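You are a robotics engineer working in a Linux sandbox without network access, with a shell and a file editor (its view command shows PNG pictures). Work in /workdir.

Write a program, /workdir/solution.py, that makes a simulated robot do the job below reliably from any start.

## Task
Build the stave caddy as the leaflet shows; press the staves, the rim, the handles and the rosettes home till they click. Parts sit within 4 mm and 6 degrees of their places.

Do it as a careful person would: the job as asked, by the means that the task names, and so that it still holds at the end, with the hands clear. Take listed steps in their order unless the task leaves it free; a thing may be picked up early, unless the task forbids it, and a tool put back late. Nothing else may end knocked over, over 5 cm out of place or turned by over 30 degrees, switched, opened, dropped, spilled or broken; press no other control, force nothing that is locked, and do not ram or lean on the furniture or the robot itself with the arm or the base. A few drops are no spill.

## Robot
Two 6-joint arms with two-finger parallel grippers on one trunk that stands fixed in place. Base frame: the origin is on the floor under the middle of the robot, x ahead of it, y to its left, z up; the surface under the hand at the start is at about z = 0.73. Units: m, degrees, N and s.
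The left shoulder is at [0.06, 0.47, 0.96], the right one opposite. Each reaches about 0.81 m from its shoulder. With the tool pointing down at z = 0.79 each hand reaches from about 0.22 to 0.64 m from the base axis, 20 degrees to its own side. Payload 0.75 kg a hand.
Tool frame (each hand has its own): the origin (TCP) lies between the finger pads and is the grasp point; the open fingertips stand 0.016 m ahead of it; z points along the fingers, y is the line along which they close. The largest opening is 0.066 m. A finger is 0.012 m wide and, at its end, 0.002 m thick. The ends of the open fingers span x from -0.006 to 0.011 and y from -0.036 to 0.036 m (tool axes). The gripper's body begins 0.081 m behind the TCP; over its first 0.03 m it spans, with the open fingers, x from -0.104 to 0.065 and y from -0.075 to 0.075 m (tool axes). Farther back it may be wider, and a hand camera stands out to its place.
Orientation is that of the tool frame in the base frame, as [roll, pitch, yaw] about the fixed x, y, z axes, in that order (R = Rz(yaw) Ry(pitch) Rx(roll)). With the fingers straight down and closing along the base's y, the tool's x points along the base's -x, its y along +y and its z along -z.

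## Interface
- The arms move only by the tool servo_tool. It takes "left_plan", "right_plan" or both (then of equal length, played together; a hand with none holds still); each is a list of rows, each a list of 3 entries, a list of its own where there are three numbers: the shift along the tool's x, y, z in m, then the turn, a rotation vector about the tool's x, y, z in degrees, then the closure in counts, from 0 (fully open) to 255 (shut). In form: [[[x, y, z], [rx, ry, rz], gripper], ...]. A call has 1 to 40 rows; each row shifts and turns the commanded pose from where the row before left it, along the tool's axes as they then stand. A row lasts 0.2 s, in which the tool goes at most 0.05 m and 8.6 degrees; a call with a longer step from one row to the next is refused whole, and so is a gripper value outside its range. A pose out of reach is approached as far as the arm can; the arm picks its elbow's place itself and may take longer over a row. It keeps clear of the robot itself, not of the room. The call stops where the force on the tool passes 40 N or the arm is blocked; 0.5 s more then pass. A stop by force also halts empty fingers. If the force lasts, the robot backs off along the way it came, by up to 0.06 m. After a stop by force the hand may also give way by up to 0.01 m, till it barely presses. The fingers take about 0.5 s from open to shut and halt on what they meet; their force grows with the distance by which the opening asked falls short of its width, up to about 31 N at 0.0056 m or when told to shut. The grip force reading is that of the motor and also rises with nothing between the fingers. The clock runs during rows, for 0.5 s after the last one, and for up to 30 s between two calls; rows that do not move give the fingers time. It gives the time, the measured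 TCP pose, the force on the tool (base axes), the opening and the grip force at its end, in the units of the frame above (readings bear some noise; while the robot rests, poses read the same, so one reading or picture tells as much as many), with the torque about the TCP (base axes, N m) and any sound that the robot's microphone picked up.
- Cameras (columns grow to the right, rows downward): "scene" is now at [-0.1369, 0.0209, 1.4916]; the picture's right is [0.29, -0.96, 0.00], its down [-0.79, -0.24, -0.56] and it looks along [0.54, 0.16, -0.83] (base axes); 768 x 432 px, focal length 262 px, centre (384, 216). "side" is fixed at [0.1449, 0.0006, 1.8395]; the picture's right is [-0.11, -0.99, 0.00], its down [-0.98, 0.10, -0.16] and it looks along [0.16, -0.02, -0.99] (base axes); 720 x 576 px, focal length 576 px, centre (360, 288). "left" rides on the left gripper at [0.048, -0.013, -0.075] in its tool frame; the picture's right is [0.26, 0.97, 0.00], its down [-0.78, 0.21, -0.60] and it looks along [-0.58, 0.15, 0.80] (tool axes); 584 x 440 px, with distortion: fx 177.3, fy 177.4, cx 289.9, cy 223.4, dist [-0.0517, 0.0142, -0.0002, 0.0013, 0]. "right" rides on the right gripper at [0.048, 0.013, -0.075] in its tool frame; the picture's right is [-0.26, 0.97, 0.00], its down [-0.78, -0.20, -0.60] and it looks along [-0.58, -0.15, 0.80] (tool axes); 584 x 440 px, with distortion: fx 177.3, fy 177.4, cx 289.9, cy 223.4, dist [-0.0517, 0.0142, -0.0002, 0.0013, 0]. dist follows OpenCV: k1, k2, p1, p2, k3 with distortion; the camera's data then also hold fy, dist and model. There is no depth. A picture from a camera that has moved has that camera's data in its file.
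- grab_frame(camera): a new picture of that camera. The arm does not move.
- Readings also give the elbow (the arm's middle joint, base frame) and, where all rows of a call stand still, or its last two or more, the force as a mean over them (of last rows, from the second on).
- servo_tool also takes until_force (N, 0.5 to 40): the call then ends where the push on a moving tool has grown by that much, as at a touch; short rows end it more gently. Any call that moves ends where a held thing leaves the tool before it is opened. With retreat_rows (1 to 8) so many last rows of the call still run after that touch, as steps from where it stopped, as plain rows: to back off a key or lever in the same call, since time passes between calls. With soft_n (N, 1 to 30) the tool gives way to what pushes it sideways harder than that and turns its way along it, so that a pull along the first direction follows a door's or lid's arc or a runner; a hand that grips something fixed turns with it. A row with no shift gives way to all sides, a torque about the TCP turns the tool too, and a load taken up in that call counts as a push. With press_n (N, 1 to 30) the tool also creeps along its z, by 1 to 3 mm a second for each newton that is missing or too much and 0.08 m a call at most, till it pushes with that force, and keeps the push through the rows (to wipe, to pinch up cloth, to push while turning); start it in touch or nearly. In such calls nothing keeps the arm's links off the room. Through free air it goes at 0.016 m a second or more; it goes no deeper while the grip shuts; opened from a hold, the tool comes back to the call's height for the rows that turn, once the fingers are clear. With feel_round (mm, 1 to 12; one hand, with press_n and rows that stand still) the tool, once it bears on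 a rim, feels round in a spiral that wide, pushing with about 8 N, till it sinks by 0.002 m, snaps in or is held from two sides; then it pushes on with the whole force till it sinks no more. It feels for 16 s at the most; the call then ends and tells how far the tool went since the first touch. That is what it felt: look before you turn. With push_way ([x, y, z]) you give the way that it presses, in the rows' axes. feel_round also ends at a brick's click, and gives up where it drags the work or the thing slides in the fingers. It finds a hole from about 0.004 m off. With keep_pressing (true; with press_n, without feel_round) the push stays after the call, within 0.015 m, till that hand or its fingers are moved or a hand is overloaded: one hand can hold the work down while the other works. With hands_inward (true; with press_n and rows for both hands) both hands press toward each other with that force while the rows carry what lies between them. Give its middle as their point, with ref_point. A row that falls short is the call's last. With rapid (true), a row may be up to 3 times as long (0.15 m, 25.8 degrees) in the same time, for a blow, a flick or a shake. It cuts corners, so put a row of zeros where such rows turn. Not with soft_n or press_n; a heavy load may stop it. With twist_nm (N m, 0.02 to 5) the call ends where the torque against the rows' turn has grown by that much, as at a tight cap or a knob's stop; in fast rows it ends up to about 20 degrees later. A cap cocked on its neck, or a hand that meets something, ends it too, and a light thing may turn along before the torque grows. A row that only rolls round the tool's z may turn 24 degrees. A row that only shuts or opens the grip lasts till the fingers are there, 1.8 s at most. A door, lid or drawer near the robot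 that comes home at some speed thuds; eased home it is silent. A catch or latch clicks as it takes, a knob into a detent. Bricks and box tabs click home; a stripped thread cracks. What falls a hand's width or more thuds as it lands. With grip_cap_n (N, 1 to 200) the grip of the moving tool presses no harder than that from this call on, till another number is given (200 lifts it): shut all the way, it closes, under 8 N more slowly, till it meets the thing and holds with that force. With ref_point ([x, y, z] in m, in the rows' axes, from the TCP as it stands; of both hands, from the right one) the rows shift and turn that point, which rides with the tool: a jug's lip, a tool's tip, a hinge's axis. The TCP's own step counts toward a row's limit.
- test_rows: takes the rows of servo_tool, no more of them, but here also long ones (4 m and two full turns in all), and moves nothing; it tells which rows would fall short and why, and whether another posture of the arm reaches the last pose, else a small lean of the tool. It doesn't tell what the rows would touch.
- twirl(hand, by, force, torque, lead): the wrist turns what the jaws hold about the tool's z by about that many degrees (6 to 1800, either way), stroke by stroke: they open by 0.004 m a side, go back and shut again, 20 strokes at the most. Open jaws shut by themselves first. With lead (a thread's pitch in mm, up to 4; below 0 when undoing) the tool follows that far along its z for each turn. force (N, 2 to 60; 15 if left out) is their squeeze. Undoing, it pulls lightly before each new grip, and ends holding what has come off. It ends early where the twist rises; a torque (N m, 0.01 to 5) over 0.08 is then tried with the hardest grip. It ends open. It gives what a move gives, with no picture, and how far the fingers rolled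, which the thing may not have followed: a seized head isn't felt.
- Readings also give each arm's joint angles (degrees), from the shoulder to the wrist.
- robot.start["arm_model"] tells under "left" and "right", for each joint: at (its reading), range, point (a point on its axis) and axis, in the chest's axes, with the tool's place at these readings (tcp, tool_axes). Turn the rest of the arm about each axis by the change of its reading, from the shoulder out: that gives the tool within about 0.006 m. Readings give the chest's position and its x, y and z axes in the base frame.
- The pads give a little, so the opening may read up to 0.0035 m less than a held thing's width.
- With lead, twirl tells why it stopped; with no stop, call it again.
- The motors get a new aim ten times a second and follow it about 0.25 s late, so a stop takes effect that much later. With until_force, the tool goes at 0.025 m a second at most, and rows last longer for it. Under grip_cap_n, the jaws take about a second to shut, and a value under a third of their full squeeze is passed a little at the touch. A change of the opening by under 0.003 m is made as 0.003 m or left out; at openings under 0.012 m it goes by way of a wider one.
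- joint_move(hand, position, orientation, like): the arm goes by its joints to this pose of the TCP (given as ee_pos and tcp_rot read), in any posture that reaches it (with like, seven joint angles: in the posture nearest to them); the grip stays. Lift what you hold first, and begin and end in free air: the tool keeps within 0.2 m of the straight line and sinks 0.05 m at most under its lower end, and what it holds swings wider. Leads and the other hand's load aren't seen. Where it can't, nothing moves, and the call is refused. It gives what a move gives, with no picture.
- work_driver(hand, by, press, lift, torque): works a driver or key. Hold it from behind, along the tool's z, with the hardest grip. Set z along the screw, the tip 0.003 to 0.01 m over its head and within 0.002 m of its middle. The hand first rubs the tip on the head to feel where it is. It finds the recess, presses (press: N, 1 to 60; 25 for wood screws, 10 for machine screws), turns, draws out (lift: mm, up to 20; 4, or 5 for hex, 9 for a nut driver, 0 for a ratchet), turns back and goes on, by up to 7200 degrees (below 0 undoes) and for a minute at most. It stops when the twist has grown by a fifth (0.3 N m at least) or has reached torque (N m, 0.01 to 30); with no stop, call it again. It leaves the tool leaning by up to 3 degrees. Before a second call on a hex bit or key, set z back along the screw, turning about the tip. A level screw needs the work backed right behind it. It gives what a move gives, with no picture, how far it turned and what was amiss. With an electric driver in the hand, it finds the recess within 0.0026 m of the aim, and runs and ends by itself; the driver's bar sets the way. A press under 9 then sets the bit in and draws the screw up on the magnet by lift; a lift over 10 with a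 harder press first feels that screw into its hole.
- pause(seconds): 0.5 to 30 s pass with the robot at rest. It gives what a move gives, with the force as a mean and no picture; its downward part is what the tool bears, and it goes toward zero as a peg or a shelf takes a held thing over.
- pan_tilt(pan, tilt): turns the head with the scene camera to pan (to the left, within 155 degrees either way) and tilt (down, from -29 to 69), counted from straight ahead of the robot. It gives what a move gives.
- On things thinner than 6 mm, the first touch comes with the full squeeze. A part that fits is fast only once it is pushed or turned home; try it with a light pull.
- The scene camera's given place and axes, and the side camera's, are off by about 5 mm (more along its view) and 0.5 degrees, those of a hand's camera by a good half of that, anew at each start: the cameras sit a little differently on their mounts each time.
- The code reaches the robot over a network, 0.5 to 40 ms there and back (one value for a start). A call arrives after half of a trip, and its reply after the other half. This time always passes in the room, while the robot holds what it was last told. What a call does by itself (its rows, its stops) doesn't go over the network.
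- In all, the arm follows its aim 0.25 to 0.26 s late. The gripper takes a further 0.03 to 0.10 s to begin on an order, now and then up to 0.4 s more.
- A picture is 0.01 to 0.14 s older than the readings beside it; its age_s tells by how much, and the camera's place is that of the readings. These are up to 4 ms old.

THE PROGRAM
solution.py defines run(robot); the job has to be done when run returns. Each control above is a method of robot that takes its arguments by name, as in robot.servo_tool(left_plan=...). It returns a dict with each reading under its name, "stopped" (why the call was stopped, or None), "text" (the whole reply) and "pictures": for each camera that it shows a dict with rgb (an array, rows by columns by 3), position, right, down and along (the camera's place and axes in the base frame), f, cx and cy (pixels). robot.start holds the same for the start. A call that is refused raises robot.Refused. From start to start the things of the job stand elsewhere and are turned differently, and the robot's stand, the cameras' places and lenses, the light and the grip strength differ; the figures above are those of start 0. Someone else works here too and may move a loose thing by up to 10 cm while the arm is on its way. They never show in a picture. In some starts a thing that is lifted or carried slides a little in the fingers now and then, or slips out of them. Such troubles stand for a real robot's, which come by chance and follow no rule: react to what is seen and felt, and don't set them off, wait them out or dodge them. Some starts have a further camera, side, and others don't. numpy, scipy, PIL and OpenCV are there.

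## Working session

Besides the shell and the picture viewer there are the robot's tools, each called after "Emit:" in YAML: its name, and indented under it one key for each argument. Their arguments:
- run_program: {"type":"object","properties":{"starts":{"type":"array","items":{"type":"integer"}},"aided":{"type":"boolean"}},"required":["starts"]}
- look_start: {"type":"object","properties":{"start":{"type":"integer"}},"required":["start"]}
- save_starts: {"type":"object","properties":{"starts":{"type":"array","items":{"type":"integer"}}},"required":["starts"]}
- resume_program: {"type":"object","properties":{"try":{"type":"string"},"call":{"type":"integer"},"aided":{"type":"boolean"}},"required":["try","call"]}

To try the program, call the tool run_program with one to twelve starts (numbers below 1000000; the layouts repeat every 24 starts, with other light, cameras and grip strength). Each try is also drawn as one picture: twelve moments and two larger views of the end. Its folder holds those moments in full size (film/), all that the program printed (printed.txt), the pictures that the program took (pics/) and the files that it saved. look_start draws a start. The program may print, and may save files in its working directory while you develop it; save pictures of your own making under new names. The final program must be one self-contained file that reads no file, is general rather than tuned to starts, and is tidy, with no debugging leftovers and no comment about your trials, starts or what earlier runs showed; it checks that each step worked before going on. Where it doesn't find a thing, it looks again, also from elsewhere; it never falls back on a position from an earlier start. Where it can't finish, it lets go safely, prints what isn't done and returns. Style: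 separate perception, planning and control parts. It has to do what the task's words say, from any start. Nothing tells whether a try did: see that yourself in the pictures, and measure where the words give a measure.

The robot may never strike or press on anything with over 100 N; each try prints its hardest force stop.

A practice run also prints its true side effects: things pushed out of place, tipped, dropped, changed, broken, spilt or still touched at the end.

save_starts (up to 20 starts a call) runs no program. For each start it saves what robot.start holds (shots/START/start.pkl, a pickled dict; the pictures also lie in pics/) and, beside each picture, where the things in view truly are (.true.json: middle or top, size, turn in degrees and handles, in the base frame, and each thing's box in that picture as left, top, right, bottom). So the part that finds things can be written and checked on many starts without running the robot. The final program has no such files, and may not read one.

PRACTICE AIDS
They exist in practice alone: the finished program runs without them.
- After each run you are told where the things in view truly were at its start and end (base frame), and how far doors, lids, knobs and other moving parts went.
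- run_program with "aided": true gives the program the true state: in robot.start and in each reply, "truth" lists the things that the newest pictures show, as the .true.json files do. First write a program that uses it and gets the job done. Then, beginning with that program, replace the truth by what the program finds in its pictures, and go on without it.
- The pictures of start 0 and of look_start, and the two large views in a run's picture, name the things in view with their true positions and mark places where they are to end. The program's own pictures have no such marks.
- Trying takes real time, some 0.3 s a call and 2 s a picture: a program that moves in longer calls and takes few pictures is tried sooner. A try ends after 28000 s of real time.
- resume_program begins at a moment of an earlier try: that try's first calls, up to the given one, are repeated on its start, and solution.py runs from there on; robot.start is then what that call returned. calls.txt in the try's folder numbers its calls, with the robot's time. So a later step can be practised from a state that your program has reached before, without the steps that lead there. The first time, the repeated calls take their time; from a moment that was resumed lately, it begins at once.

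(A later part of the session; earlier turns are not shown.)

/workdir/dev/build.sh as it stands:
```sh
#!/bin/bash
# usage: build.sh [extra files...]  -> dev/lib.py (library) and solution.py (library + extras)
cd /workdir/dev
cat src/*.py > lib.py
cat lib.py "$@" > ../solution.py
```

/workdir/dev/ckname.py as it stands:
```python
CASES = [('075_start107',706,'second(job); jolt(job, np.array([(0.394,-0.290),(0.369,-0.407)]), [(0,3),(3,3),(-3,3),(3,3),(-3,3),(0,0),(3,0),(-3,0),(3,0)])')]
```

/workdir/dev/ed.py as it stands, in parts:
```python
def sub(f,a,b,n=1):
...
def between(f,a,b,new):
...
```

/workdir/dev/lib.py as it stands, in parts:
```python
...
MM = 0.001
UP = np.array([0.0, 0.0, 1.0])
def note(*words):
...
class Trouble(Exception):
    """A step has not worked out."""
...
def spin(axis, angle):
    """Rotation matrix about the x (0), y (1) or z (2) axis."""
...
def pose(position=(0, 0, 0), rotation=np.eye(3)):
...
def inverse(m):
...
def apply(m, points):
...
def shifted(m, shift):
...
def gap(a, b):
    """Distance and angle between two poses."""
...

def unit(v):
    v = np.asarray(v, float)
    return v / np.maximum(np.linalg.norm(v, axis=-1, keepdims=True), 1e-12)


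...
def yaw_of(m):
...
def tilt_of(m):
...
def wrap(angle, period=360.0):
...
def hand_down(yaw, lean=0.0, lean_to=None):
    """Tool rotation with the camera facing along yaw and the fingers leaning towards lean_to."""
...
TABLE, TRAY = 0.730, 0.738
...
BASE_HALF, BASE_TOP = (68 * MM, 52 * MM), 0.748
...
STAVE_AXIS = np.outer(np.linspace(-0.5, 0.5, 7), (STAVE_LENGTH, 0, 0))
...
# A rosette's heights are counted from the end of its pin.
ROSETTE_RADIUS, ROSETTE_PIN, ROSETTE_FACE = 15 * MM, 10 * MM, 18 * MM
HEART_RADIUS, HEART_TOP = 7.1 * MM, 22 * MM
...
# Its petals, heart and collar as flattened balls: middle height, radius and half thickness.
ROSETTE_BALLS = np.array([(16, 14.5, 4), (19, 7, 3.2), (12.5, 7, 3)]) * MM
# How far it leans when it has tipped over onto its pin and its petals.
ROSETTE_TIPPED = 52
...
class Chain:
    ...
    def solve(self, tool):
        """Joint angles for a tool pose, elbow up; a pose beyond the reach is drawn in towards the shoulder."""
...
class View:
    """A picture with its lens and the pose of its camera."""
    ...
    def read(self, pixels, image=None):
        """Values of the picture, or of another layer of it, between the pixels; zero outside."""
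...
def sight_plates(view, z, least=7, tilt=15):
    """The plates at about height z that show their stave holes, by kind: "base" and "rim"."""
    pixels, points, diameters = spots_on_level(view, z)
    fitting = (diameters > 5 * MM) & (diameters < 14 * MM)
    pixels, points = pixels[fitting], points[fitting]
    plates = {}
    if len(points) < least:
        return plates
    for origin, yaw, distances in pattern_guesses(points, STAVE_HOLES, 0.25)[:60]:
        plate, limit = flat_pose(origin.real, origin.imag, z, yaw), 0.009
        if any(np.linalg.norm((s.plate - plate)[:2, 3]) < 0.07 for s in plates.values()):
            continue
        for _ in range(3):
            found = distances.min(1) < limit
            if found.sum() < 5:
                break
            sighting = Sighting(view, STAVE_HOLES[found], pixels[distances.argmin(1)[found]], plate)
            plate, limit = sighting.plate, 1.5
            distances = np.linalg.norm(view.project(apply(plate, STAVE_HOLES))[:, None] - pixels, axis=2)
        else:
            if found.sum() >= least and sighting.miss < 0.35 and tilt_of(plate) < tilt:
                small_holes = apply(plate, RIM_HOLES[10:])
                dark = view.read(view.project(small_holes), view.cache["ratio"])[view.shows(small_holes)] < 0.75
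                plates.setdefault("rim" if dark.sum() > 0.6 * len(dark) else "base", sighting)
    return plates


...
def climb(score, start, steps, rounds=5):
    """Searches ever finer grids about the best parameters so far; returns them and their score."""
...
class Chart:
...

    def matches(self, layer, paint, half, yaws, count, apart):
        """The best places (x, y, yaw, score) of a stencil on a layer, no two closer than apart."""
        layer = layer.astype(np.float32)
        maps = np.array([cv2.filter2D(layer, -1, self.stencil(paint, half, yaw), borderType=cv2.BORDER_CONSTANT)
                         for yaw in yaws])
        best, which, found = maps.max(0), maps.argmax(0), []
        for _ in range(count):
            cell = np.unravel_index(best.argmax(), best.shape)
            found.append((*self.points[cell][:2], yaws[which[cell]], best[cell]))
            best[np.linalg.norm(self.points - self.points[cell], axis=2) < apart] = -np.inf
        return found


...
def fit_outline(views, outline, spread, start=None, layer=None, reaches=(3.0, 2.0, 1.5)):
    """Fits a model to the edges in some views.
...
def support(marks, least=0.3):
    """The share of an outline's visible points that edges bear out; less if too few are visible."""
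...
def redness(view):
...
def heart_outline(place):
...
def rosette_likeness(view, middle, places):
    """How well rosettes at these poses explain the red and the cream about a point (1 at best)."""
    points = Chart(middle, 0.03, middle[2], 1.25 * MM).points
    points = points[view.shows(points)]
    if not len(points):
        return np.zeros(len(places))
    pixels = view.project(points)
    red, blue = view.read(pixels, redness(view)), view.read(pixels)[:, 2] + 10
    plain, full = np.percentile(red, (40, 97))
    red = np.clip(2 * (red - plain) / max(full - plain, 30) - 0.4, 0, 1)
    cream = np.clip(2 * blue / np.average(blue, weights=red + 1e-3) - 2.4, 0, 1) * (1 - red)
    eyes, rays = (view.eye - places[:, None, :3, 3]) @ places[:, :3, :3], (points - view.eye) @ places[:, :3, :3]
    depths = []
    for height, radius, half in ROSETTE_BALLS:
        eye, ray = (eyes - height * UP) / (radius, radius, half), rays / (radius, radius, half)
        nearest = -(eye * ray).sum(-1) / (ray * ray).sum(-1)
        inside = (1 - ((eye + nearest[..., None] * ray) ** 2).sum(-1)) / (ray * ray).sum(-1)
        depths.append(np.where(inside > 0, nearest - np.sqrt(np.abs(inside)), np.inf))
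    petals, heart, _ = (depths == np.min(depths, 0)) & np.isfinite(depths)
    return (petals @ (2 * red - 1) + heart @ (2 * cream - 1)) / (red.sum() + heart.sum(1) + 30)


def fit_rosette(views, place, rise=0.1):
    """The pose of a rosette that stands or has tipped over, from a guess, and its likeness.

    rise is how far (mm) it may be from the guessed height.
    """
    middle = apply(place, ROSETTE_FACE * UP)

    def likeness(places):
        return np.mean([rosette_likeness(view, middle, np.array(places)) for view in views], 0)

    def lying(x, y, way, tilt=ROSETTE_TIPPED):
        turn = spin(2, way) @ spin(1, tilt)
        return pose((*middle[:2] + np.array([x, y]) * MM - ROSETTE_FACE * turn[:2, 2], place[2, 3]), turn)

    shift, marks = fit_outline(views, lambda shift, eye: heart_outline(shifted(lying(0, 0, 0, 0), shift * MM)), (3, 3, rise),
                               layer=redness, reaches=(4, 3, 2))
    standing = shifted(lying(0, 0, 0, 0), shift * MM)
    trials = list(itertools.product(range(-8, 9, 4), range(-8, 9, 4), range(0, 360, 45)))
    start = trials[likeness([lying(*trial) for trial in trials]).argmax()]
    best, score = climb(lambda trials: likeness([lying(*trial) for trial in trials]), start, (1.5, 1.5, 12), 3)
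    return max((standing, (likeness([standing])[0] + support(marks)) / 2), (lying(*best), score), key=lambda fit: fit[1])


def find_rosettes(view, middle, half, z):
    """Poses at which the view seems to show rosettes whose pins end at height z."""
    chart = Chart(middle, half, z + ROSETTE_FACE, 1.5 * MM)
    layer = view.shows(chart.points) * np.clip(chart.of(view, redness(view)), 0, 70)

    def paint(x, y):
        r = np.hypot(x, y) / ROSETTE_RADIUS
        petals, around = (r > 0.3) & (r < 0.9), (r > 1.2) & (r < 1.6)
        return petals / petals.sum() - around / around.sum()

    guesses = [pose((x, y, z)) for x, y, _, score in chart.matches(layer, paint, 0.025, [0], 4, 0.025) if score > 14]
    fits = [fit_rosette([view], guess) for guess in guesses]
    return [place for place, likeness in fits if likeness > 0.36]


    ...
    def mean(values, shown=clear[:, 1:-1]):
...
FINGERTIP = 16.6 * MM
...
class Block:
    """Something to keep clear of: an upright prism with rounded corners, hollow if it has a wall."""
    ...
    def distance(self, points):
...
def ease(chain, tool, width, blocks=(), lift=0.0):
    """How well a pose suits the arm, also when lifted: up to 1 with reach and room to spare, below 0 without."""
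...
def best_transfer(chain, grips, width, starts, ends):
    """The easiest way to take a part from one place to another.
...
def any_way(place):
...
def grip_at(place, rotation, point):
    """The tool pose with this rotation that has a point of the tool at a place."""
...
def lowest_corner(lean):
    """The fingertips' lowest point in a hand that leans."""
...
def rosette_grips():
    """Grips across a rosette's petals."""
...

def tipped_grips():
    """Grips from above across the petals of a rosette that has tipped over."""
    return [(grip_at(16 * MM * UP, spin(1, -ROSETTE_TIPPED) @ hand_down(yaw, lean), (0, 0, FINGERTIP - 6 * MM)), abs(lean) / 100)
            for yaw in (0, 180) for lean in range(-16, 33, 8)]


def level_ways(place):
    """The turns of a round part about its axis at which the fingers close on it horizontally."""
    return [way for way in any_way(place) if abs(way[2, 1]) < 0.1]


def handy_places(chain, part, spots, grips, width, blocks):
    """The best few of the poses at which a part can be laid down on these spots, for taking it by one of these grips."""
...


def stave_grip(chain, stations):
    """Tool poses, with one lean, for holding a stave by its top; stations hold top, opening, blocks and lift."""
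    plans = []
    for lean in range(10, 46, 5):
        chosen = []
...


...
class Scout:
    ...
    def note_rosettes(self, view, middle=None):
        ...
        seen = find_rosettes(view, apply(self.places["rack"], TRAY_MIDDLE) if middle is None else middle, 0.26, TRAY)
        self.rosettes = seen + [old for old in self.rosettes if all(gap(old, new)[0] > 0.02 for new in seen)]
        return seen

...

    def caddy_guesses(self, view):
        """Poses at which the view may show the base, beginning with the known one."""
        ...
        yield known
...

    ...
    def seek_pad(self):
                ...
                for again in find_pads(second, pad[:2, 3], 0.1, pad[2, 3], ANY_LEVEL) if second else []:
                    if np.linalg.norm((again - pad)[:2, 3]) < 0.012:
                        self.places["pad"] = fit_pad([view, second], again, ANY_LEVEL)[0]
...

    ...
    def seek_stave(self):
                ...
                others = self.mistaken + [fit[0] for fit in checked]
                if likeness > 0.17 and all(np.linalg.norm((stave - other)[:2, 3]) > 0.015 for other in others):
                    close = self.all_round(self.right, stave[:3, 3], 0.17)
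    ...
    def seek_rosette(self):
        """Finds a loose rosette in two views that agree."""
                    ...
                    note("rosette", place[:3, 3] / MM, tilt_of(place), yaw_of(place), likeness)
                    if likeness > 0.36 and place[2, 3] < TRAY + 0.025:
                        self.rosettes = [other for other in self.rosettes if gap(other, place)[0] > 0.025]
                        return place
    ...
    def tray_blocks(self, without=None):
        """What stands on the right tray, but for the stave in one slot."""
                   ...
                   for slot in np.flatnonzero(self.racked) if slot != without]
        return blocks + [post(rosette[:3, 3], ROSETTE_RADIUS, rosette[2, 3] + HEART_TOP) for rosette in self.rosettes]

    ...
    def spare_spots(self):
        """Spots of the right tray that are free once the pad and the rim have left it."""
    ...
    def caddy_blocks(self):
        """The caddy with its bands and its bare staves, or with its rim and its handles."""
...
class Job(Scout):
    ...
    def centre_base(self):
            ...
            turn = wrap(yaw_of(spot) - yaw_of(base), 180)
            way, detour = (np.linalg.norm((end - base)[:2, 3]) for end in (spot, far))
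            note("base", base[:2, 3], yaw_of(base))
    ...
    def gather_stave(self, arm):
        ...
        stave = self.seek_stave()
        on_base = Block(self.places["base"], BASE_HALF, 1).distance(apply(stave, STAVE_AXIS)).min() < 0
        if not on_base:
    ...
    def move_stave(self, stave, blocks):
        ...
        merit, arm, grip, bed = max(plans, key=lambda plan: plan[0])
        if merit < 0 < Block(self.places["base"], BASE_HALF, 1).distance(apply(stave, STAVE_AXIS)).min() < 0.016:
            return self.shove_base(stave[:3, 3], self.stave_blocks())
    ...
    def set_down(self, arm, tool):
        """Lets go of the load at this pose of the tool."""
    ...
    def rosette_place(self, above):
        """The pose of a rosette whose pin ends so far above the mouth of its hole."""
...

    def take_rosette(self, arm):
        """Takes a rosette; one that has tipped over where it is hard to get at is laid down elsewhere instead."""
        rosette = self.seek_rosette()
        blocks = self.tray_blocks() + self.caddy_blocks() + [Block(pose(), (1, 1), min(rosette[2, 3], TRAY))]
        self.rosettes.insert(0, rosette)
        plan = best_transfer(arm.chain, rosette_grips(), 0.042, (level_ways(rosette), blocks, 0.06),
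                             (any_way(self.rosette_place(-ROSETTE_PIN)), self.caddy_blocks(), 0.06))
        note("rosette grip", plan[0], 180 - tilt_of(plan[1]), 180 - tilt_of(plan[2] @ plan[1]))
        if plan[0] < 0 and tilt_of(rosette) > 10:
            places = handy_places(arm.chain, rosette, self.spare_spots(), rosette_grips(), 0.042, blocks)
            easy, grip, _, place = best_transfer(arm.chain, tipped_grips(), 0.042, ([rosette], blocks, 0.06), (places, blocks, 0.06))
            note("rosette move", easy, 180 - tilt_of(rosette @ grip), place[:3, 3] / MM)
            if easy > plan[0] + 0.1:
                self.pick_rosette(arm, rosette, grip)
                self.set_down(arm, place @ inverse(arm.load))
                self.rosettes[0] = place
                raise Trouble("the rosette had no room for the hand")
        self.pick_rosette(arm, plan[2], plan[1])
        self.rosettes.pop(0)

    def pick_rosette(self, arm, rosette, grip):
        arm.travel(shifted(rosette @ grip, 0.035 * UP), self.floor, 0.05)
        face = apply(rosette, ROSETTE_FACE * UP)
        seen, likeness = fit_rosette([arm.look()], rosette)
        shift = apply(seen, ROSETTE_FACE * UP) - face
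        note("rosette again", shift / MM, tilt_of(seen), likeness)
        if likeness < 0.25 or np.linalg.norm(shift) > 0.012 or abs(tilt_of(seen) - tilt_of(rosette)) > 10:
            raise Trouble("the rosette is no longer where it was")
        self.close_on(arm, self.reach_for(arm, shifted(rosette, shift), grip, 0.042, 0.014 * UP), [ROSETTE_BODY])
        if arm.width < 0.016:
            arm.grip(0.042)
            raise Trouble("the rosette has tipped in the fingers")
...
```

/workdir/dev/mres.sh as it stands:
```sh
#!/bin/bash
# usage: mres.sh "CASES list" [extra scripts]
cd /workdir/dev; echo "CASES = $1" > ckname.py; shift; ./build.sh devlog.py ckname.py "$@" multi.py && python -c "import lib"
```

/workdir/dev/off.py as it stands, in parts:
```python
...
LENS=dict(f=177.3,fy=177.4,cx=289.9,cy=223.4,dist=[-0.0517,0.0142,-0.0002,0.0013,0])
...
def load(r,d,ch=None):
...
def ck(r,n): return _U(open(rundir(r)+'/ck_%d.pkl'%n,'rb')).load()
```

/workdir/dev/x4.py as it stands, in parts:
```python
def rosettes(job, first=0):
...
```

```bash
cd /workdir/dev; cp lib.py lib_old.py; cat > /tmp/e.py <<'EOF'
from ed import *
sub('47_handle.py','''    """How well rosettes at these poses explain the red and the cream about a point (1 at best)."""''','''    """How well rosettes at these poses explain the red, the cream and the wood about a point (1 at best)."""''')
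sub('47_handle.py','''    red, blue = view.read(pixels, redness(view)), view.read(pixels)[:, 2] + 10
''','''    red, (_, green, blue) = view.read(pixels, redness(view)), view.read(pixels).T + 10
''')
sub('47_handle.py','''    eyes, rays = (view.eye''','''    wood = np.clip((0.8 - blue / green) / 0.08, 0, 1) * (1 - red)
    eyes, rays = (view.eye''')
between('47_handle.py','''    petals, heart, _ = ''','''    middle = apply(place, ROSETTE_FACE''','''    petals, heart, collar = (depths == np.min(depths, 0)) & np.isfinite(depths)
    return (petals @ (2 * red - 1) + heart @ (2 * cream - 1) + collar @ (2 * wood - 1)) / (red.sum() + (heart | collar).sum(1) + 30)


def footing(rosette):
    """The height of what a rosette stands or lies on."""
    return min(rosette[2, 3], apply(rosette, ROSETTE_HEIGHT * UP)[2])


def fit_rosette(views, place, rise=0.1):
    """The pose of a rosette that stands, has tipped over or lies on its face, from a guess, and its likeness.

    rise is how far (mm) a standing one may be from the guessed height.
    """
''')
between('47_handle.py','''        return pose((*middle[:2] + np.array([x, y])''','''def find_rosettes''','''        foot = middle[:2] + np.array([x, y]) * MM - ROSETTE_FACE * turn[:2, 2]
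        return pose((*foot, footing(place) - min(turn[2, 2], 0) * ROSETTE_HEIGHT), turn)

    def fit_lying(tilt, ways):
        trials = list(itertools.product(range(-8, 9, 4), range(-8, 9, 4), ways))
        start = trials[likeness([lying(*trial, tilt) for trial in trials]).argmax()]
        best, score = climb(lambda trials: likeness([lying(*trial, tilt) for trial in trials]), start, (1.5, 1.5, 12), 3)
        return lying(*best, tilt), score

    shift, marks = fit_outline(views, lambda shift, eye: heart_outline(shifted(lying(0, 0, 0, 0), shift * MM)), (3, 3, rise),
                               layer=redness, reaches=(4, 3, 2))
    standing = shifted(lying(0, 0, 0, 0), shift * MM)
    fits = (standing, (likeness([standing])[0] + support(marks)) / 2), fit_lying(ROSETTE_TIPPED, range(0, 360, 45)), fit_lying(180, [0])
    note("  fits", [f[1] for f in fits]) if rise > 1 else None  # dev
    return max(fits, key=lambda fit: fit[1])


''')
sub('47_handle.py','def lying(x, y, way, tilt=ROSETTE_TIPPED):','def lying(x, y, way, tilt):')
sub('05_kit.py','ROSETTE_RADIUS, ROSETTE_PIN, ROSETTE_FACE = 15 * MM, 10 * MM, 18 * MM','ROSETTE_RADIUS, ROSETTE_PIN, ROSETTE_FACE, ROSETTE_HEIGHT = 15 * MM, 10 * MM, 18 * MM, 24 * MM')
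EOF
./py /tmp/e.py; ./build.sh; cat > t_pr4.py <<'EOF'
from off import *
import lib,lib_old,sys
if len(sys.argv)>1: lib.ROSETTE_BALLS=np.array(eval(sys.argv[1]))*MM
D,(P0,V0)=pickle.load(open('/tmp/ros.pkl','rb'))
def mk(ds):
    vs=[View(dict(LENS,rgb=d['rgb']),d['camera']) for d in ds]
    for v,d in zip(vs,ds): v.free=d['free'].astype(np.float32)
    return vs
F=[]; lib.note=lambda *a:F.append(np.array(a[1]))
S=[]
for r,n,P,ds in D:
    vs=mk(ds); g=P.copy(); g[2,3]=TRAY if tilt_of(P)<10 else g[2,3]
    p,l=fit_rosette(vs[:2],g,6); f=F[-1]; q,l2=fit_rosette(vs[2:],p,1.01); f2=F[-1]
    if tilt_of(P)>10 or tilt_of(p)>10 or tilt_of(q)>10: print(r,n,round(tilt_of(P)),f,f2,(p-P)[:3,3]*1000,round(wrap(yaw_of(p)-yaw_of(P))),(apply(q,ROSETTE_FACE*UP)-apply(p,ROSETTE_FACE*UP))*1000,round(wrap(yaw_of(q)-yaw_of(p))),'old',round(lib_old.fit_rosette(vs[:2],g,6)[1],2))
    else: S.append(np.r_[f,f2])
S=np.array(S); print(S.min(0),S.mean(0),S.max(0),(S[:,0]-S[:,1:3].max(1)).min(),(S[:,3]-S[:,4:].max(1)).min())
print([(round(tilt_of(p)),round(float(l),2)) for p,l in (fit_rosette([v],P0) for v in mk(V0))])
print([[round(tilt_of(p)) for p in find_rosettes(v,P0[:2,3],0.04,TRAY)] for v in mk(V0)])
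EOF
./py t_pr4.py; ./py t_pr4.py "[(18,14.5,3.5),(20.5,7,3),(12.5,8.3,3.5)]"
```

```text
079_start130 712 52 [ 0.39  0.64 -0.04] [0.24 0.36 0.05] [-0.54  0.89  0.  ] 3 [-0.75  0.38  0.  ] 0 old 0.64
079_start130 723 52 [0.53 0.66 0.07] [0.39 0.66 0.14] [0. 0. 0.] 0 [2.25 1.12 0.  ] -6 old 0.66
087_start239 724 52 [0.51 0.62 0.02] [0.31 0.67 0.18] [ 0.   -1.86  0.  ] -6 [0.38 0.38 0.  ] 9 old 0.62
087_start239 742 52 [ 0.39  0.57 -0.16] [0.23 0.61 0.16] [0.74 0.02 0.  ] -3 [0.38 4.38 0.  ] 0 old 0.57
087_start280 833 52 [ 0.17  0.64 -0.35] [ 0.23  0.64 -0.25] [0. 0. 0.] 0 [-0.38 -0.75  0.  ] 6 old 0.64
087_start5002 808 0 [0.77 0.46 0.26] [-0.7  -0.47 -1.09] [ 0.04  0.03 -0.04] 0 [  6.5  -12.12  -6.92] -63 old 0.77
087_start5002 1191 0 [0.41 0.33 0.57] [0.44 0.3  0.56] [ 0.75  1.5  26.5 ] 138 [0.38 0.38 0.  ] 0 old 0.41
087_start5002 1210 0 [0.43 0.23 0.59] [0.43 0.27 0.56] [ 2.12  0.75 23.8 ] 138 [-0.75 -0.38  0.  ] 0 old 0.43
[0.68 0.36 0.05 0.55 0.34 0.22] [0.78 0.48 0.24 0.72 0.52 0.27] [0.83 0.57 0.31 0.78 0.6  0.52] 0.17323431488182195 0.10093818116416586
[(180, 0.43), (180, 0.58), (52, 0.45), (180, 0.59), (180, 0.45), (180, 0.58), (180, 0.59), (180, 0.58), (180, 0.64), (180, 0.59), (180, 0.59), (0, 0.46), (180, 0.6), (180, 0.59), (180, 0.56), (180, 0.59), (180, 0.42), (180, 0.58), (180, 0.59), (180, 0.57), (180, 0.59), (180, 0.57), (180, 0.6), (180, 0.58)]
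[[180], [180], [52], [180], [180], [180], [180], [180], [180], [180], [180], [0], [180], [180], [180], [180], [180], [180], [180], [180], [180], [180], [180], [180]]
079_start130 712 52 [ 0.41  0.64 -0.18] [ 0.21  0.36 -0.1 ] [0.89 0.59 0.  ] -3 [-0.75  0.75  0.  ] 3 old 0.64
079_start130 723 52 [ 0.55  0.67 -0.08] [0.25 0.65 0.03] [0.75 0.75 0.  ] 0 [1.13 0.38 0.  ] 3 old 0.66
087_start239 724 52 [ 0.52  0.63 -0.12] [0.21 0.67 0.03] [1.13 0.   0.  ] 0 [0.   0.38 0.  ] 9 old 0.62
087_start239 742 52 [ 0.4   0.58 -0.29] [0.22 0.62 0.09] [0.74 1.52 0.  ] -3 [0.38 2.25 0.  ] -3 old 0.57
087_start280 833 52 [ 0.16  0.62 -0.29] [ 0.11  0.64 -0.28] [-1.72 -2.01  0.  ] 6 [ 0.38 -0.38  0.  ] 3 old 0.64
087_start5002 808 0 [0.77 0.47 0.14] [-0.73 -0.5  -0.92] [ 0.04  0.03 -0.04] 0 [  5.   -13.25  -6.92] -9 old 0.77
087_start5002 1191 0 [0.4  0.23 0.64] [0.05 0.19 0.67] [ 2.12  1.5  26.5 ] 138 [-0.38  0.38  0.  ] 0 old 0.41
087_start5002 1210 0 [0.42 0.22 0.63] [0.26 0.19 0.68] [ 2.5   0.75 23.8 ] 138 [-0.38  0.    0.  ] 0 old 0.43
[ 0.7   0.38 -0.08  0.61  0.36  0.11] [0.79 0.49 0.12 0.75 0.53 0.18] [0.85 0.58 0.2  0.81 0.61 0.43] 0.18146221044299393 0.149024427567917
[(180, 0.44), (180, 0.65), (0, 0.44), (180, 0.67), (180, 0.45), (180, 0.65), (180, 0.67), (180, 0.64), (180, 0.68), (180, 0.61), (180, 0.65), (0, 0.48), (180, 0.67), (180, 0.69), (180, 0.6), (180, 0.66), (180, 0.47), (180, 0.66), (180, 0.7), (180, 0.69), (180, 0.71), (180, 0.69), (180, 0.7), (180, 0.67)]
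[[180], [180], [0], [180], [0], [180], [180], [180], [180], [180], [180], [0], [180], [180], [180], [180], [180], [180], [180], [180], [180], [180], [180], [180]]
```

```bash
cd /workdir/dev; cat > /tmp/e.py <<'EOF'
from ed import *
sub('05_kit.py','[(16, 14.5, 4), (19, 7, 3.2), (12.5, 7, 3)]','[(18, 14.5, 3.5), (20.5, 7, 3), (12.5, 8.3, 3.5)]')
sub('70_job.py','likeness > 0.36 and place[2, 3] < TRAY + 0.025','likeness > 0.36 and footing(place) < TRAY + 0.025')
sub('70_job.py','rosette[2, 3] + HEART_TOP)','footing(rosette) + HEART_TOP)')
sub('70_job.py','if all(gap(old, new)[0] > 0.02 for new in seen)]','if all(apart(old, new) > 0.02 for new in seen)]')
sub('70_job.py','if gap(other, place)[0] > 0.025]','if apart(other, place) > 0.025]')
sub('70_job.py','np.linalg.norm((again - pad)[:2, 3]) < 0.012','apart(again, pad) < 0.012')
sub('70_job.py','np.linalg.norm((stave - other)[:2, 3]) > 0.015','apart(stave, other) > 0.015')
sub('30_holes.py','np.linalg.norm((s.plate - plate)[:2, 3]) < 0.07','apart(s.plate, plate) < 0.07')
sub('80_steps.py','way, detour = (np.linalg.norm((end - base)[:2, 3]) for end in (spot, far))','way, detour = apart(base, spot), apart(base, far)')
sub('40_edges.py','yaws, count, apart):','yaws, count, spacing):')
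sub('40_edges.py','no two closer than apart.','no two closer than the spacing.')
sub('40_edges.py','axis=2) < apart]','axis=2) < spacing]')
sub('00_head.py','''def unit(v):''','''def apart(a, b):
    """Distance between two poses, as seen from above."""
    return np.linalg.norm((a - b)[:2, 3])


def unit(v):''')
between('60_plan.py','def tipped_grips():','def level_ways','''def overhead_grips(tilt):
    """Grips from above across the petals of a rosette that lies at this tilt."""
    return [(grip_at(16 * MM * UP, spin(1, -tilt) @ hand_down(yaw, lean), (0, 0, FINGERTIP - 6 * MM)), abs(lean) / 100)
            for yaw in (0, 180) for lean in range(-16, 33, 8)]


def prone_grips():
    """Grips across the petals of a rosette that lies on its face, which lean far enough for turning it over."""
    return [(grip_at((ROSETTE_HEIGHT - 2 * MM) * UP, spin(1, 180) @ hand_down(0, lean), lowest_corner(lean)), 0)
            for lean in (-42, -38, 46, 50)]


def upturned_places(spots):
    """Poses on edge, a little above these spots, from which a rosette tips onto its pin."""
    return [pose(spot + 0.035 * UP, spin(2, yaw) @ spin(1, 72)) @ pose(-ROSETTE_FACE * UP) for spot in spots for yaw in range(0, 360, 15)]


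''')
between('60_plan.py','def handy_places(','def stave_grip','''def handy_places(chain, rosette, spots, grips, width, blocks):
    """The best few of the poses at which a rosette can be laid down on these spots, for taking it by one of these grips."""
    raised = (rosette[2, 3] - footing(rosette)) * UP
    places = [pose(spot + raised, spin(2, yaw) @ rosette[:3, :3]) for spot in spots for yaw in range(0, 360, 45)]
    return sorted(places, key=lambda place: -max(ease(chain, way @ grip, width, blocks, 0.06) - price
                                                 for way in level_ways(place) for grip, price in grips))[:8]


''')
between('82_top.py','    def take_rosette(self, arm):','    def pick_rosette','''    def take_rosette(self, arm):
        """Takes a rosette; one on its face is turned over instead, and one that is hard to get at is laid down elsewhere."""
        rosette = self.seek_rosette()
        blocks = self.tray_blocks() + self.caddy_blocks() + [Block(pose(), (1, 1), min(footing(rosette), TRAY))]
        self.rosettes.insert(0, rosette)
        starts, tilt = (level_ways(rosette), blocks, 0.06), tilt_of(rosette)
        if tilt > 90:
            grips, ends = prone_grips(), (upturned_places(self.spare_spots()), blocks, 0.06)
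        else:
            grips, ends = rosette_grips(), (any_way(self.rosette_place(-ROSETTE_PIN)), self.caddy_blocks(), 0.06)
        easy, grip, start, end = best_transfer(arm.chain, grips, 0.042, starts, ends)
        note("rosette grip", easy, 180 - tilt_of(grip), 180 - tilt_of(start @ grip), 180 - tilt_of(end @ grip))
        if easy < 0 and tilt > 10:
            places = handy_places(arm.chain, rosette, self.spare_spots(), grips, 0.042, blocks)
            easier, *transfer = best_transfer(arm.chain, overhead_grips(tilt), 0.042, starts, (places, blocks, 0.06))
            note("rosette move", easier, transfer[2][:3, 3] / MM)
            if easier > easy + 0.1:
                self.move_rosette(arm, *transfer)
        if tilt > 90:
            self.move_rosette(arm, grip, start, end)
        self.pick_rosette(arm, start, grip)
        self.rosettes.pop(0)

    def move_rosette(self, arm, grip, start, end):
        """Lays a rosette down at another pose, which ends this try."""
        self.pick_rosette(arm, start, grip)
        self.set_down(arm, end @ inverse(arm.load))
        self.rosettes[0] = end
        raise Trouble("the rosette had to be laid down anew")

''')
sub('80_steps.py','''        if merit < 0 < Block(self.places["base"], BASE_HALF, 1).distance(apply(stave, STAVE_AXIS)).min() < 0.016:''','''        if merit < 0 and 0 < self.off_base(apply(stave, STAVE_AXIS)) < 0.016:''')
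sub('80_steps.py','''on_base = Block(self.places["base"], BASE_HALF, 1).distance(apply(stave, STAVE_AXIS)).min() < 0''','''on_base = self.off_base(apply(stave, STAVE_AXIS)) < 0''')
sub('70_job.py','''    def caddy_guesses(self, view):''','''    def off_base(self, points):
        """How far the nearest of these points lies beside the base; negative over it."""
        return Block(self.places["base"], BASE_HALF, 1).distance(points).min()

    def caddy_guesses(self, view):''')
EOF
./py /tmp/e.py; ./build.sh; cat > t_pr5.py <<'EOF'
from off import *
import lib,re
for f in sorted(glob.glob('/workdir/runs/087*/log.txt'))+sorted(glob.glob('/workdir/runs/079*/log.txt')):
    r=f.split('/')[-2]; c=re.findall(r'\[(\d+)\] checkpoint handle',open(f).read())
    if len(c)<2: continue
    job=ck(r,int(c[1])); job.rosettes=[]; ch=job.right.chain; out=[]
    for spot in job.spare_spots():
        R=pose(spot+0.024*UP,spin(1,180)); blocks=job.tray_blocks()+job.caddy_blocks()+[Block(pose(),(1,1),TRAY)]
        e,g,s,t=best_transfer(ch,prone_grips(),0.042,(level_ways(R),blocks,0.06),(upturned_places(job.spare_spots()),blocks,0.06))
        out.append((round(float(e),2),round(180-tilt_of(s@g)),round(180-tilt_of(t@g))))
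    print(r,job.spare_spots()[1],out,ch.solve(t@g).round(),ch.solve(s@g).round())
EOF
./py t_pr5.py
```

```text
087_start145 [ 0.25 -0.25  0.74] [(0.23, 42, 66), (0.23, 42, 66), (0.23, 42, 66)] [ 55.  49. 100. -18.  96. 170.] [ 35.  39. 109.  37.  65.  29.]
087_start239 [ 0.38 -0.38  0.74] [(0.36, 42, 66), (0.36, 42, 66), (0.34, 42, 66)] [ -13.   56.   83.   30.  102. -159.] [ 35.  48.  88. -16.  84. -17.]
087_start243 [ 0.3  -0.23  0.74] [(0.28, 42, 66), (0.26, 42, 66), (0.25, 42, 66)] [ 63.  48. 103. -38.  89. 161.] [34. 44. 95. 35. 72. 33.]
087_start259 [ 0.38 -0.28  0.74] [(0.35, 42, 66), (0.34, 42, 66), (0.33, 42, 66)] [  -2.   53.   90.   39.   95. -155.] [ 43.  58.  65. -11.  97. -14.]
087_start264 [ 0.29 -0.29  0.74] [(0.6, 42, 66), (0.6, 42, 66), (0.6, 42, 66)] [ 54.  46. 107. -33.  88. 164.] [ 28.  40. 105.  32.  70.  27.]
087_start276 [ 0.32 -0.4   0.74] [(0.42, 42, 66), (0.42, 42, 66), (0.41, 42, 66)] [ 51.  49. 100. -35.  91. 161.] [ 34.  42. 101. -11.  78. -10.]
087_start280 [ 0.34 -0.29  0.74] [(0.4, 42, 66), (0.39, 42, 66), (0.37, 42, 66)] [  -3.   49.  100.   38.   90. -160.] [25. 45. 93. 29. 76. 29.]
087_start299 [ 0.24 -0.31  0.74] [(-0.15, 42, 66), (-0.15, 42, 66), (-0.15, 42, 66)] [ 51.  45. 113. -22.  87. 171.] [ 50.  42. 101.   0.  79.   0.]
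087_start5002 [ 0.32 -0.25  0.74] [(0.55, 42, 66), (0.54, 42, 66), (0.52, 42, 66)] [   3.   47.  104.   43.   87. -159.] [31. 45. 92. 33. 75. 33.]
079_start120 [ 0.29 -0.29  0.74] [(0.61, 42, 66), (0.6, 42, 66), (0.6, 42, 66)] [ 54.  46. 108. -33.  88. 164.] [ 28.  40. 105.  32.  70.  27.]
079_start121 [ 0.25 -0.26  0.74] [(0.26, 42, 66), (0.26, 42, 66), (0.25, 42, 66)] [ 54.  48. 102. -19.  95. 170.] [ 34.  38. 110.  37.  65.  28.]
079_start122 [ 0.28 -0.28  0.74] [(0.31, 42, 66), (0.31, 42, 66), (0.31, 42, 66)] [  -1.   43.  116.   40.   81. -165.] [ 30.  40. 105.  34.  68.  28.]
079_start123 [ 0.3  -0.24  0.74] [(0.28, 42, 66), (0.27, 42, 66), (0.25, 42, 66)] [ 63.  48. 103. -38.  89. 161.] [34. 44. 96. 35. 72. 33.]
079_start124 [ 0.37 -0.26  0.74] [(0.33, 42, 66), (0.32, 42, 66), (0.3, 42, 66)] [ 47.  54.  88. -38.  96. 155.] [26. 51. 81. 29. 82. 33.]
079_start125 [ 0.39 -0.29  0.74] [(0.56, 42, 66), (0.54, 42, 66), (0.53, 42, 66)] [ 39.  57.  80. -34. 102. 155.] [ 42.  58.  64. -12.  98. -15.]
079_start126 [ 0.34 -0.29  0.74] [(0.46, 42, 66), (0.44, 42, 66), (0.45, 42, 66)] [  -3.   48.  102.   38.   90. -160.] [ 46.  51.  80.  -9.  90. -11.]
079_start127 [ 0.34 -0.38  0.74] [(0.45, 42, 66), (0.45, 42, 66), (0.44, 42, 66)] [ -20.   47.  103.   36.   89. -162.] [ 38.  43.  98. -15.  79. -14.]
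079_start128 [ 0.29 -0.24  0.74] [(0.55, 42, 66), (0.54, 42, 66), (0.53, 42, 66)] [   5.   44.  113.   45.   82. -162.] [34. 43. 99. 35. 70. 33.]
079_start129 [ 0.44 -0.34  0.74] [(0.32, 42, 66), (0.3, 42, 66), (0.29, 42, 66)] [ -12.   57.   79.   43.   98. -149.] [15. 57. 67. 23. 92. 28.]
079_start130 [ 0.32 -0.25  0.74] [(0.5, 42, 66), (0.49, 42, 66), (0.47, 42, 66)] [   3.   47.  104.   43.   87. -159.] [31. 46. 92. 33. 75. 33.]
079_start131 [ 0.24 -0.31  0.74] [(-0.14, 42, 66), (-0.14, 42, 66), (-0.14, 42, 66)] [ 51.  45. 112. -22.  87. 171.] [ 50.  42. 101.   0.  79.   0.]
```

```bash
cd /workdir/dev; sed -i 's/spot + 0.035 \* UP, spin(2, yaw) @ spin(1, 72)/spot + 0.04 * UP, spin(2, yaw) @ spin(1, 74)/' src/60_plan.py; ./build.sh; ./py t_pr5.py
```

```text
087_start145 [ 0.25 -0.25  0.74] [(0.28, 42, 64), (0.27, 42, 64), (0.27, 42, 64)] [ 55.  47. 101. -18.  94. 170.] [ 35.  39. 109.  37.  65.  29.]
087_start239 [ 0.38 -0.38  0.74] [(0.38, 42, 64), (0.38, 42, 64), (0.37, 38, 68)] [ -13.   56.   82.   31.  104. -159.] [27. 47. 87. -2. 84. -2.]
087_start243 [ 0.3  -0.23  0.74] [(0.31, 42, 64), (0.3, 42, 64), (0.29, 38, 68)] [ 63.  48. 102. -38.  91. 161.] [48. 52. 77.  5. 89.  6.]
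087_start259 [ 0.38 -0.28  0.74] [(0.38, 42, 64), (0.37, 38, 68), (0.36, 38, 68)] [  -2.   53.   89.   40.   97. -155.] [38. 56. 67. -1. 95. -2.]
087_start264 [ 0.29 -0.29  0.74] [(0.69, 42, 64), (0.69, 42, 64), (0.69, 42, 64)] [ 63.  45. 104. -37.  88. 160.] [ 28.  40. 105.  32.  70.  27.]
087_start276 [ 0.32 -0.4   0.74] [(0.43, 42, 64), (0.43, 42, 64), (0.42, 38, 68)] [ 51.  49. 100. -35.  93. 161.] [ 27.  40. 102.  -2.  76.  -2.]
087_start280 [ 0.34 -0.29  0.74] [(0.42, 42, 64), (0.42, 38, 68), (0.42, 38, 68)] [  -3.   49.  100.   38.   92. -160.] [40. 50. 80.  0. 88.  0.]
087_start299 [ 0.24 -0.31  0.74] [(0.13, 42, 64), (0.13, 42, 64), (0.13, 42, 64)] [  14.   40.  123.   54.   74. -164.] [ 50.  42. 101.   0.  79.   0.]
087_start5002 [ 0.32 -0.25  0.74] [(0.56, 42, 64), (0.56, 38, 68), (0.56, 38, 68)] [   3.   48.  103.   44.   89. -159.] [48. 52. 75. -1. 91. -2.]
079_start120 [ 0.29 -0.29  0.74] [(0.8, 42, 64), (0.78, 42, 64), (0.77, 42, 64)] [ 58.  48.  96. -29.  95. 162.] [ 28.  40. 105.  32.  70.  27.]
079_start121 [ 0.25 -0.26  0.74] [(0.3, 42, 64), (0.3, 42, 64), (0.29, 42, 64)] [ 54.  46. 103. -19.  93. 170.] [ 34.  38. 110.  37.  65.  28.]
079_start122 [ 0.28 -0.28  0.74] [(0.39, 42, 64), (0.39, 42, 64), (0.39, 42, 64)] [  -0.   41.  117.   40.   80. -165.] [ 30.  40. 105.  34.  68.  28.]
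079_start123 [ 0.3  -0.24  0.74] [(0.32, 42, 64), (0.3, 42, 64), (0.29, 38, 68)] [ 63.  48. 103. -38.  91. 161.] [48. 51. 78.  5. 89.  6.]
079_start124 [ 0.37 -0.26  0.74] [(0.36, 42, 64), (0.35, 42, 64), (0.34, 38, 68)] [ 48.  54.  87. -39.  98. 155.] [40. 57. 65.  0. 96.  0.]
079_start125 [ 0.39 -0.29  0.74] [(0.57, 42, 64), (0.57, 38, 68), (0.56, 38, 68)] [  -3.   55.   85.   39.   99. -154.] [37. 57. 66. -2. 96. -3.]
079_start126 [ 0.34 -0.29  0.74] [(0.47, 42, 64), (0.46, 38, 68), (0.46, 38, 68)] [  -3.   49.  101.   38.   92. -160.] [40. 49. 82.  0. 87.  0.]
079_start127 [ 0.34 -0.38  0.74] [(0.47, 42, 64), (0.47, 42, 64), (0.46, 42, 64)] [  -3.   42.  113.   50.   79. -159.] [ 38.  43.  98. -15.  79. -14.]
079_start128 [ 0.29 -0.24  0.74] [(0.57, 42, 64), (0.55, 42, 64), (0.54, 38, 68)] [   5.   45.  112.   46.   84. -162.] [47. 49. 82. 10. 86. 12.]
079_start129 [ 0.44 -0.34  0.74] [(0.35, 42, 64), (0.34, 42, 64), (0.32, 42, 64)] [ 30.  57.  76. -40.  99. 149.] [15. 57. 67. 23. 92. 28.]
079_start130 [ 0.32 -0.25  0.74] [(0.51, 42, 64), (0.51, 38, 68), (0.51, 38, 68)] [   3.   48.  103.   44.   89. -159.] [48. 52. 75. -1. 91. -2.]
079_start131 [ 0.24 -0.31  0.74] [(0.15, 42, 64), (0.15, 42, 64), (0.15, 42, 64)] [  15.   40.  123.   54.   74. -164.] [ 50.  42. 101.   0.  79.   0.]
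```

```bash
cd /workdir/dev; S='job.persist(job.right, job.take_stave, job.put_stave, job.stave_sits); job.mind_pad(job.right); log(\"DONE\")'; ./mres.sh "[('087_start5002',813,'job.persist(job.right, job.take_rosette, job.put_rosette, job.rosette_sits); log(\"DONE\"); job.withdraw()'),('087_start263',582,'job.fit_on_rim(); log(\"DONE\")'),('087_start207',306,'$S'),('081_start155',116,'$S'),('081_start148',545,'$S'),('081_start144',150,'$S'),('081_start146',143,'$S'),('081_start152',467,'$S')]"; cat ckname.py | cut -c1-400
```

```text
CASES = [('087_start5002',813,'job.persist(job.right, job.take_rosette, job.put_rosette, job.rosette_sits); log("DONE"); job.withdraw()'),('087_start263',582,'job.fit_on_rim(); log("DONE")'),('087_start207',306,'job.persist(job.right, job.take_stave, job.put_stave, job.stave_sits); job.mind_pad(job.right); log(\"DONE\")'),('081_start155',116,'job.persist(job.right, job.take_stave, job.put_stave, j
```

Emit:
resume_program:
  try: "087_start5002"
  call: 813
  aided: true

```text
start 5002: the program ran to its end; ended at 1639 s after 84 calls; force stops 0; side effects: sb rose1 is still touched; picture: runs/088_start5002/film.png
truly, at the start (base frame, m): drilled caddy base middle [0.48, 0.038, 0.739], turned 35.0 degrees; lining pad middle [0.324, -0.313, 0.745], turned -87.0 degrees; plaited band middle [0.524, 0.275, 0.747], turned -88.0 degrees; plaited band middle [0.358, 0.428, 0.747], turned -88.0 degrees; plaited band middle [0.518, 0.435, 0.747], turned -88.0 degrees; plaited band middle [0.364, 0.268, 0.747], turned -88.0 degrees; wooden stave middle [0.508, -0.117, 0.786], turned -87.0 degrees; wooden stave middle [0.511, -0.167, 0.786], turned -87.0 degrees; wooden stave middle [0.514, -0.217, 0.786], turned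 -87.0 degrees; wooden stave middle [0.516, -0.267, 0.786], turned -87.0 degrees; wooden stave middle [0.519, -0.317, 0.786], turned -87.0 degrees; wooden stave middle [0.553, -0.115, 0.786], turned -87.0 degrees; wooden stave middle [0.556, -0.165, 0.786], turned -87.0 degrees; wooden stave middle [0.559, -0.215, 0.786], turned -87.0 degrees; wooden stave middle [0.561, -0.265, 0.786], turned -87.0 degrees; wooden stave middle [0.564, -0.315, 0.786], turned -87.0 degrees
truly, at the end (base frame, m): drilled caddy base middle [0.311, 0.006, 0.739], turned -12.0 degrees; lining pad middle [0.312, 0.005, 0.755], turned 168.0 degrees; plaited band middle [0.311, 0.005, 0.757], turned -12.0 degrees; plaited band middle [0.31, 0.005, 0.775], turned -12.0 degrees; plaited band middle [0.31, 0.005, 0.793], turned -12.0 degrees; plaited band middle [0.311, 0.005, 0.811], turned -12.0 degrees; wooden stave middle [0.354, 0.035, 0.784], turned -76.0 degrees; wooden stave middle [0.319, 0.043, 0.784], turned -62.0 degrees; wooden stave middle [0.368, 0.012, 0.784], turned -46.0 degrees; wooden stave middle [0.284, 0.05, 0.784], turned -36.0 degrees; wooden stave middle [0.262, 0.035, 0.784], turned -33.0 degrees; wooden stave middle [0.36, -0.023, 0.784], turned -80.0 degrees; wooden stave middle [0.338, -0.039, 0.784], turned -58.0 degrees; wooden stave middle [0.255, 0.0, 0.784], turned -35.0 degrees; wooden stave middle [0.303, -0.031, 0.784], turned -47.0 degrees; wooden stave middle [0.268, -0.024, 0.784], turned -33.0 degrees
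e 2435, in persist
    raise Trouble("it does not come to sit right")
<run_path>.Trouble: it does not come to sit right
```

Emit:
resume_program:
  try: "087_start263"
  call: 582
  aided: true

```text
start 263: the program ran to its end; ended at 1101 s after 39 calls; force stops 0; side effects: none; picture: runs/089_start263/film.png
truly, at the start (base frame, m): drilled caddy base middle [0.563, -0.001, 0.739], turned 15.0 degrees; lining pad middle [0.449, -0.475, 0.745], turned 132.0 degrees; plaited band middle [0.594, 0.187, 0.747], turned -3.0 degrees; plaited band middle [0.41, 0.345, 0.747], turned -90.0 degrees; plaited band middle [0.641, 0.336, 0.747], turned -2.0 degrees; plaited band middle [0.41, 0.185, 0.747], turned -90.0 degrees; wooden stave middle [0.555, -0.234, 0.786], turned -82.0 degrees; wooden stave middle [0.562, -0.284, 0.786], turned -82.0 degrees; wooden stave middle [0.569, -0.333, 0.786], turned -82.0 degrees; wooden stave middle [0.575, -0.383, 0.786], turned -82.0 degrees; wooden stave middle [0.582, -0.433, 0.786], turned -82.0 degrees; wooden stave middle [0.6, -0.228, 0.786], turned -82.0 degrees; wooden stave middle [0.606, -0.278, 0.786], turned -82.0 degrees; wooden stave middle [0.613, -0.327, 0.786], turned -82.0 degrees; wooden stave middle [0.62, -0.377, 0.786], turned -82.0 degrees; wooden stave middle [0.626, -0.427, 0.786], turned -82.0 degrees
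truly, at the end (base frame, m): drilled caddy base middle [0.355, -0.019, 0.739], turned -9.0 degrees; lining pad middle [0.354, -0.019, 0.755], turned 171.0 degrees; plaited band middle [0.354, -0.019, 0.757], turned -9.0 degrees; plaited band middle [0.355, -0.02, 0.775], turned -8.0 degrees; plaited band middle [0.356, -0.02, 0.793], turned -9.0 degrees; plaited band middle [0.356, -0.019, 0.811], turned -9.0 degrees; wooden stave middle [0.397, 0.013, 0.784], turned -71.0 degrees; wooden stave middle [0.411, -0.01, 0.784], turned -21.0 degrees; wooden stave middle [0.361, 0.018, 0.784], turned -49.0 degrees; wooden stave middle [0.325, 0.024, 0.784], turned -35.0 degrees; wooden stave middle [0.406, -0.045, 0.784], turned -29.0 degrees; wooden stave middle [0.305, 0.007, 0.784], turned -44.0 degrees; wooden stave middle [0.385, -0.062, 0.784], turned -49.0 degrees; wooden stave middle [0.349, -0.057, 0.784], turned -43.0 degrees; wooden stave middle [0.299, -0.028, 0.784], turned -37.0 degrees; wooden stave middle [0.314, -0.051, 0.784], turned 0.0 degrees
```

Emit:
resume_program:
  try: "087_start207"
  call: 306
  aided: true

```text
start 207: the program ran to its end; ended at 612 s after 40 calls; force stops 0; side effects: none; picture: runs/090_start207/film.png
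truly, at the start (base frame, m): drilled caddy base middle [0.549, -0.061, 0.739], turned 159.0 degrees; lining pad middle [0.377, -0.342, 0.745], turned 129.0 degrees; plaited band middle [0.579, 0.132, 0.747], turned -14.0 degrees; plaited band middle [0.41, 0.345, 0.747], turned -90.0 degrees; plaited band middle [0.57, 0.345, 0.747], turned -90.0 degrees; plaited band middle [0.384, 0.176, 0.747], turned 64.0 degrees; wooden stave middle [0.576, -0.225, 0.786], turned -90.0 degrees; wooden stave middle [0.576, -0.275, 0.786], turned -90.0 degrees; wooden stave middle [0.577, -0.325, 0.786], turned -90.0 degrees; wooden stave middle [0.577, -0.375, 0.786], turned -90.0 degrees; wooden stave middle [0.577, -0.425, 0.786], turned -90.0 degrees; wooden stave middle [0.621, -0.224, 0.786], turned -90.0 degrees; wooden stave middle [0.621, -0.274, 0.786], turned -90.0 degrees; wooden stave middle [0.622, -0.324, 0.786], turned -90.0 degrees; wooden stave middle [0.622, -0.374, 0.786], turned -90.0 degrees; wooden stave middle [0.622, -0.424, 0.786], turned -90.0 degrees
truly, at the end (base frame, m): drilled caddy base middle [0.351, -0.016, 0.739], turned 168.0 degrees; lining pad middle [0.35, -0.016, 0.755], turned 167.0 degrees; plaited band middle [0.579, 0.132, 0.747], turned -14.0 degrees; plaited band middle [0.41, 0.345, 0.747], turned -90.0 degrees; plaited band middle [0.57, 0.345, 0.747], turned -90.0 degrees; plaited band middle [0.384, 0.176, 0.747], turned 64.0 degrees; wooden stave middle [0.395, 0.013, 0.784], turned -56.0 degrees; wooden stave middle [0.408, -0.01, 0.784], turned -31.0 degrees; wooden stave middle [0.308, -0.045, 0.784], turned 128.0 degrees; wooden stave middle [0.36, 0.021, 0.784], turned -48.0 degrees; wooden stave middle [0.578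, -0.425, 0.786], turned -90.0 degrees; wooden stave middle [0.621, -0.224, 0.786], turned -90.0 degrees; wooden stave middle [0.621, -0.274, 0.786], turned -90.0 degrees; wooden stave middle [0.622, -0.324, 0.786], turned -90.0 degrees; wooden stave middle [0.622, -0.374, 0.786], turned -90.0 degrees; wooden stave middle [0.623, -0.424, 0.786], turned -90.0 degrees
```

Emit:
resume_program:
  try: "081_start155"
  call: 116
  aided: true

```text
start 155: the program ran to its end; ended at 446 s after 138 calls; force stops 0; side effects: none; picture: runs/091_start155/film.png
truly, at the start (base frame, m): drilled caddy base middle [0.36, -0.018, 0.739], turned -160.0 degrees; lining pad middle [0.211, -0.399, 0.745], turned -164.0 degrees; plaited band middle [0.422, 0.179, 0.747], turned -4.0 degrees; plaited band middle [0.227, 0.376, 0.747], turned -169.0 degrees; plaited band middle [0.498, 0.382, 0.747], turned 5.0 degrees; plaited band middle [0.273, 0.213, 0.747], turned -76.0 degrees; wooden stave middle [0.425, -0.196, 0.786], turned -91.0 degrees; wooden stave middle [0.424, -0.246, 0.786], turned -91.0 degrees; wooden stave middle [0.423, -0.296, 0.786], turned -91.0 degrees; wooden stave middle [0.423, -0.346, 0.786], turned -91.0 degrees; wooden stave middle [0.422, -0.396, 0.786], turned -91.0 degrees; wooden stave middle [0.47, -0.197, 0.786], turned -91.0 degrees; wooden stave middle [0.469, -0.247, 0.786], turned -91.0 degrees; wooden stave middle [0.468, -0.297, 0.786], turned -91.0 degrees; wooden stave middle [0.468, -0.347, 0.786], turned -91.0 degrees; wooden stave middle [0.467, -0.397, 0.786], turned -91.0 degrees
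truly, at the end (base frame, m): drilled caddy base middle [0.309, -0.004, 0.739], turned 175.0 degrees; lining pad middle [0.31, -0.005, 0.755], turned 176.0 degrees; plaited band middle [0.422, 0.179, 0.747], turned -4.0 degrees; plaited band middle [0.227, 0.376, 0.747], turned -169.0 degrees; plaited band middle [0.498, 0.382, 0.747], turned 5.0 degrees; plaited band middle [0.273, 0.213, 0.747], turned -76.0 degrees; wooden stave middle [0.27, -0.039, 0.784], turned -62.0 degrees; wooden stave middle [0.424, -0.246, 0.786], turned -91.0 degrees; wooden stave middle [0.423, -0.296, 0.786], turned -91.0 degrees; wooden stave middle [0.423, -0.346, 0.786], turned -91.0 degrees; wooden stave middle [0.422, -0.396, 0.786], turned -91.0 degrees; wooden stave middle [0.47, -0.197, 0.786], turned -91.0 degrees; wooden stave middle [0.469, -0.247, 0.786], turned -91.0 degrees; wooden stave middle [0.468, -0.297, 0.786], turned -91.0 degrees; wooden stave middle [0.468, -0.347, 0.786], turned -91.0 degrees; wooden stave middle [0.467, -0.397, 0.786], turned -91.0 degrees
```

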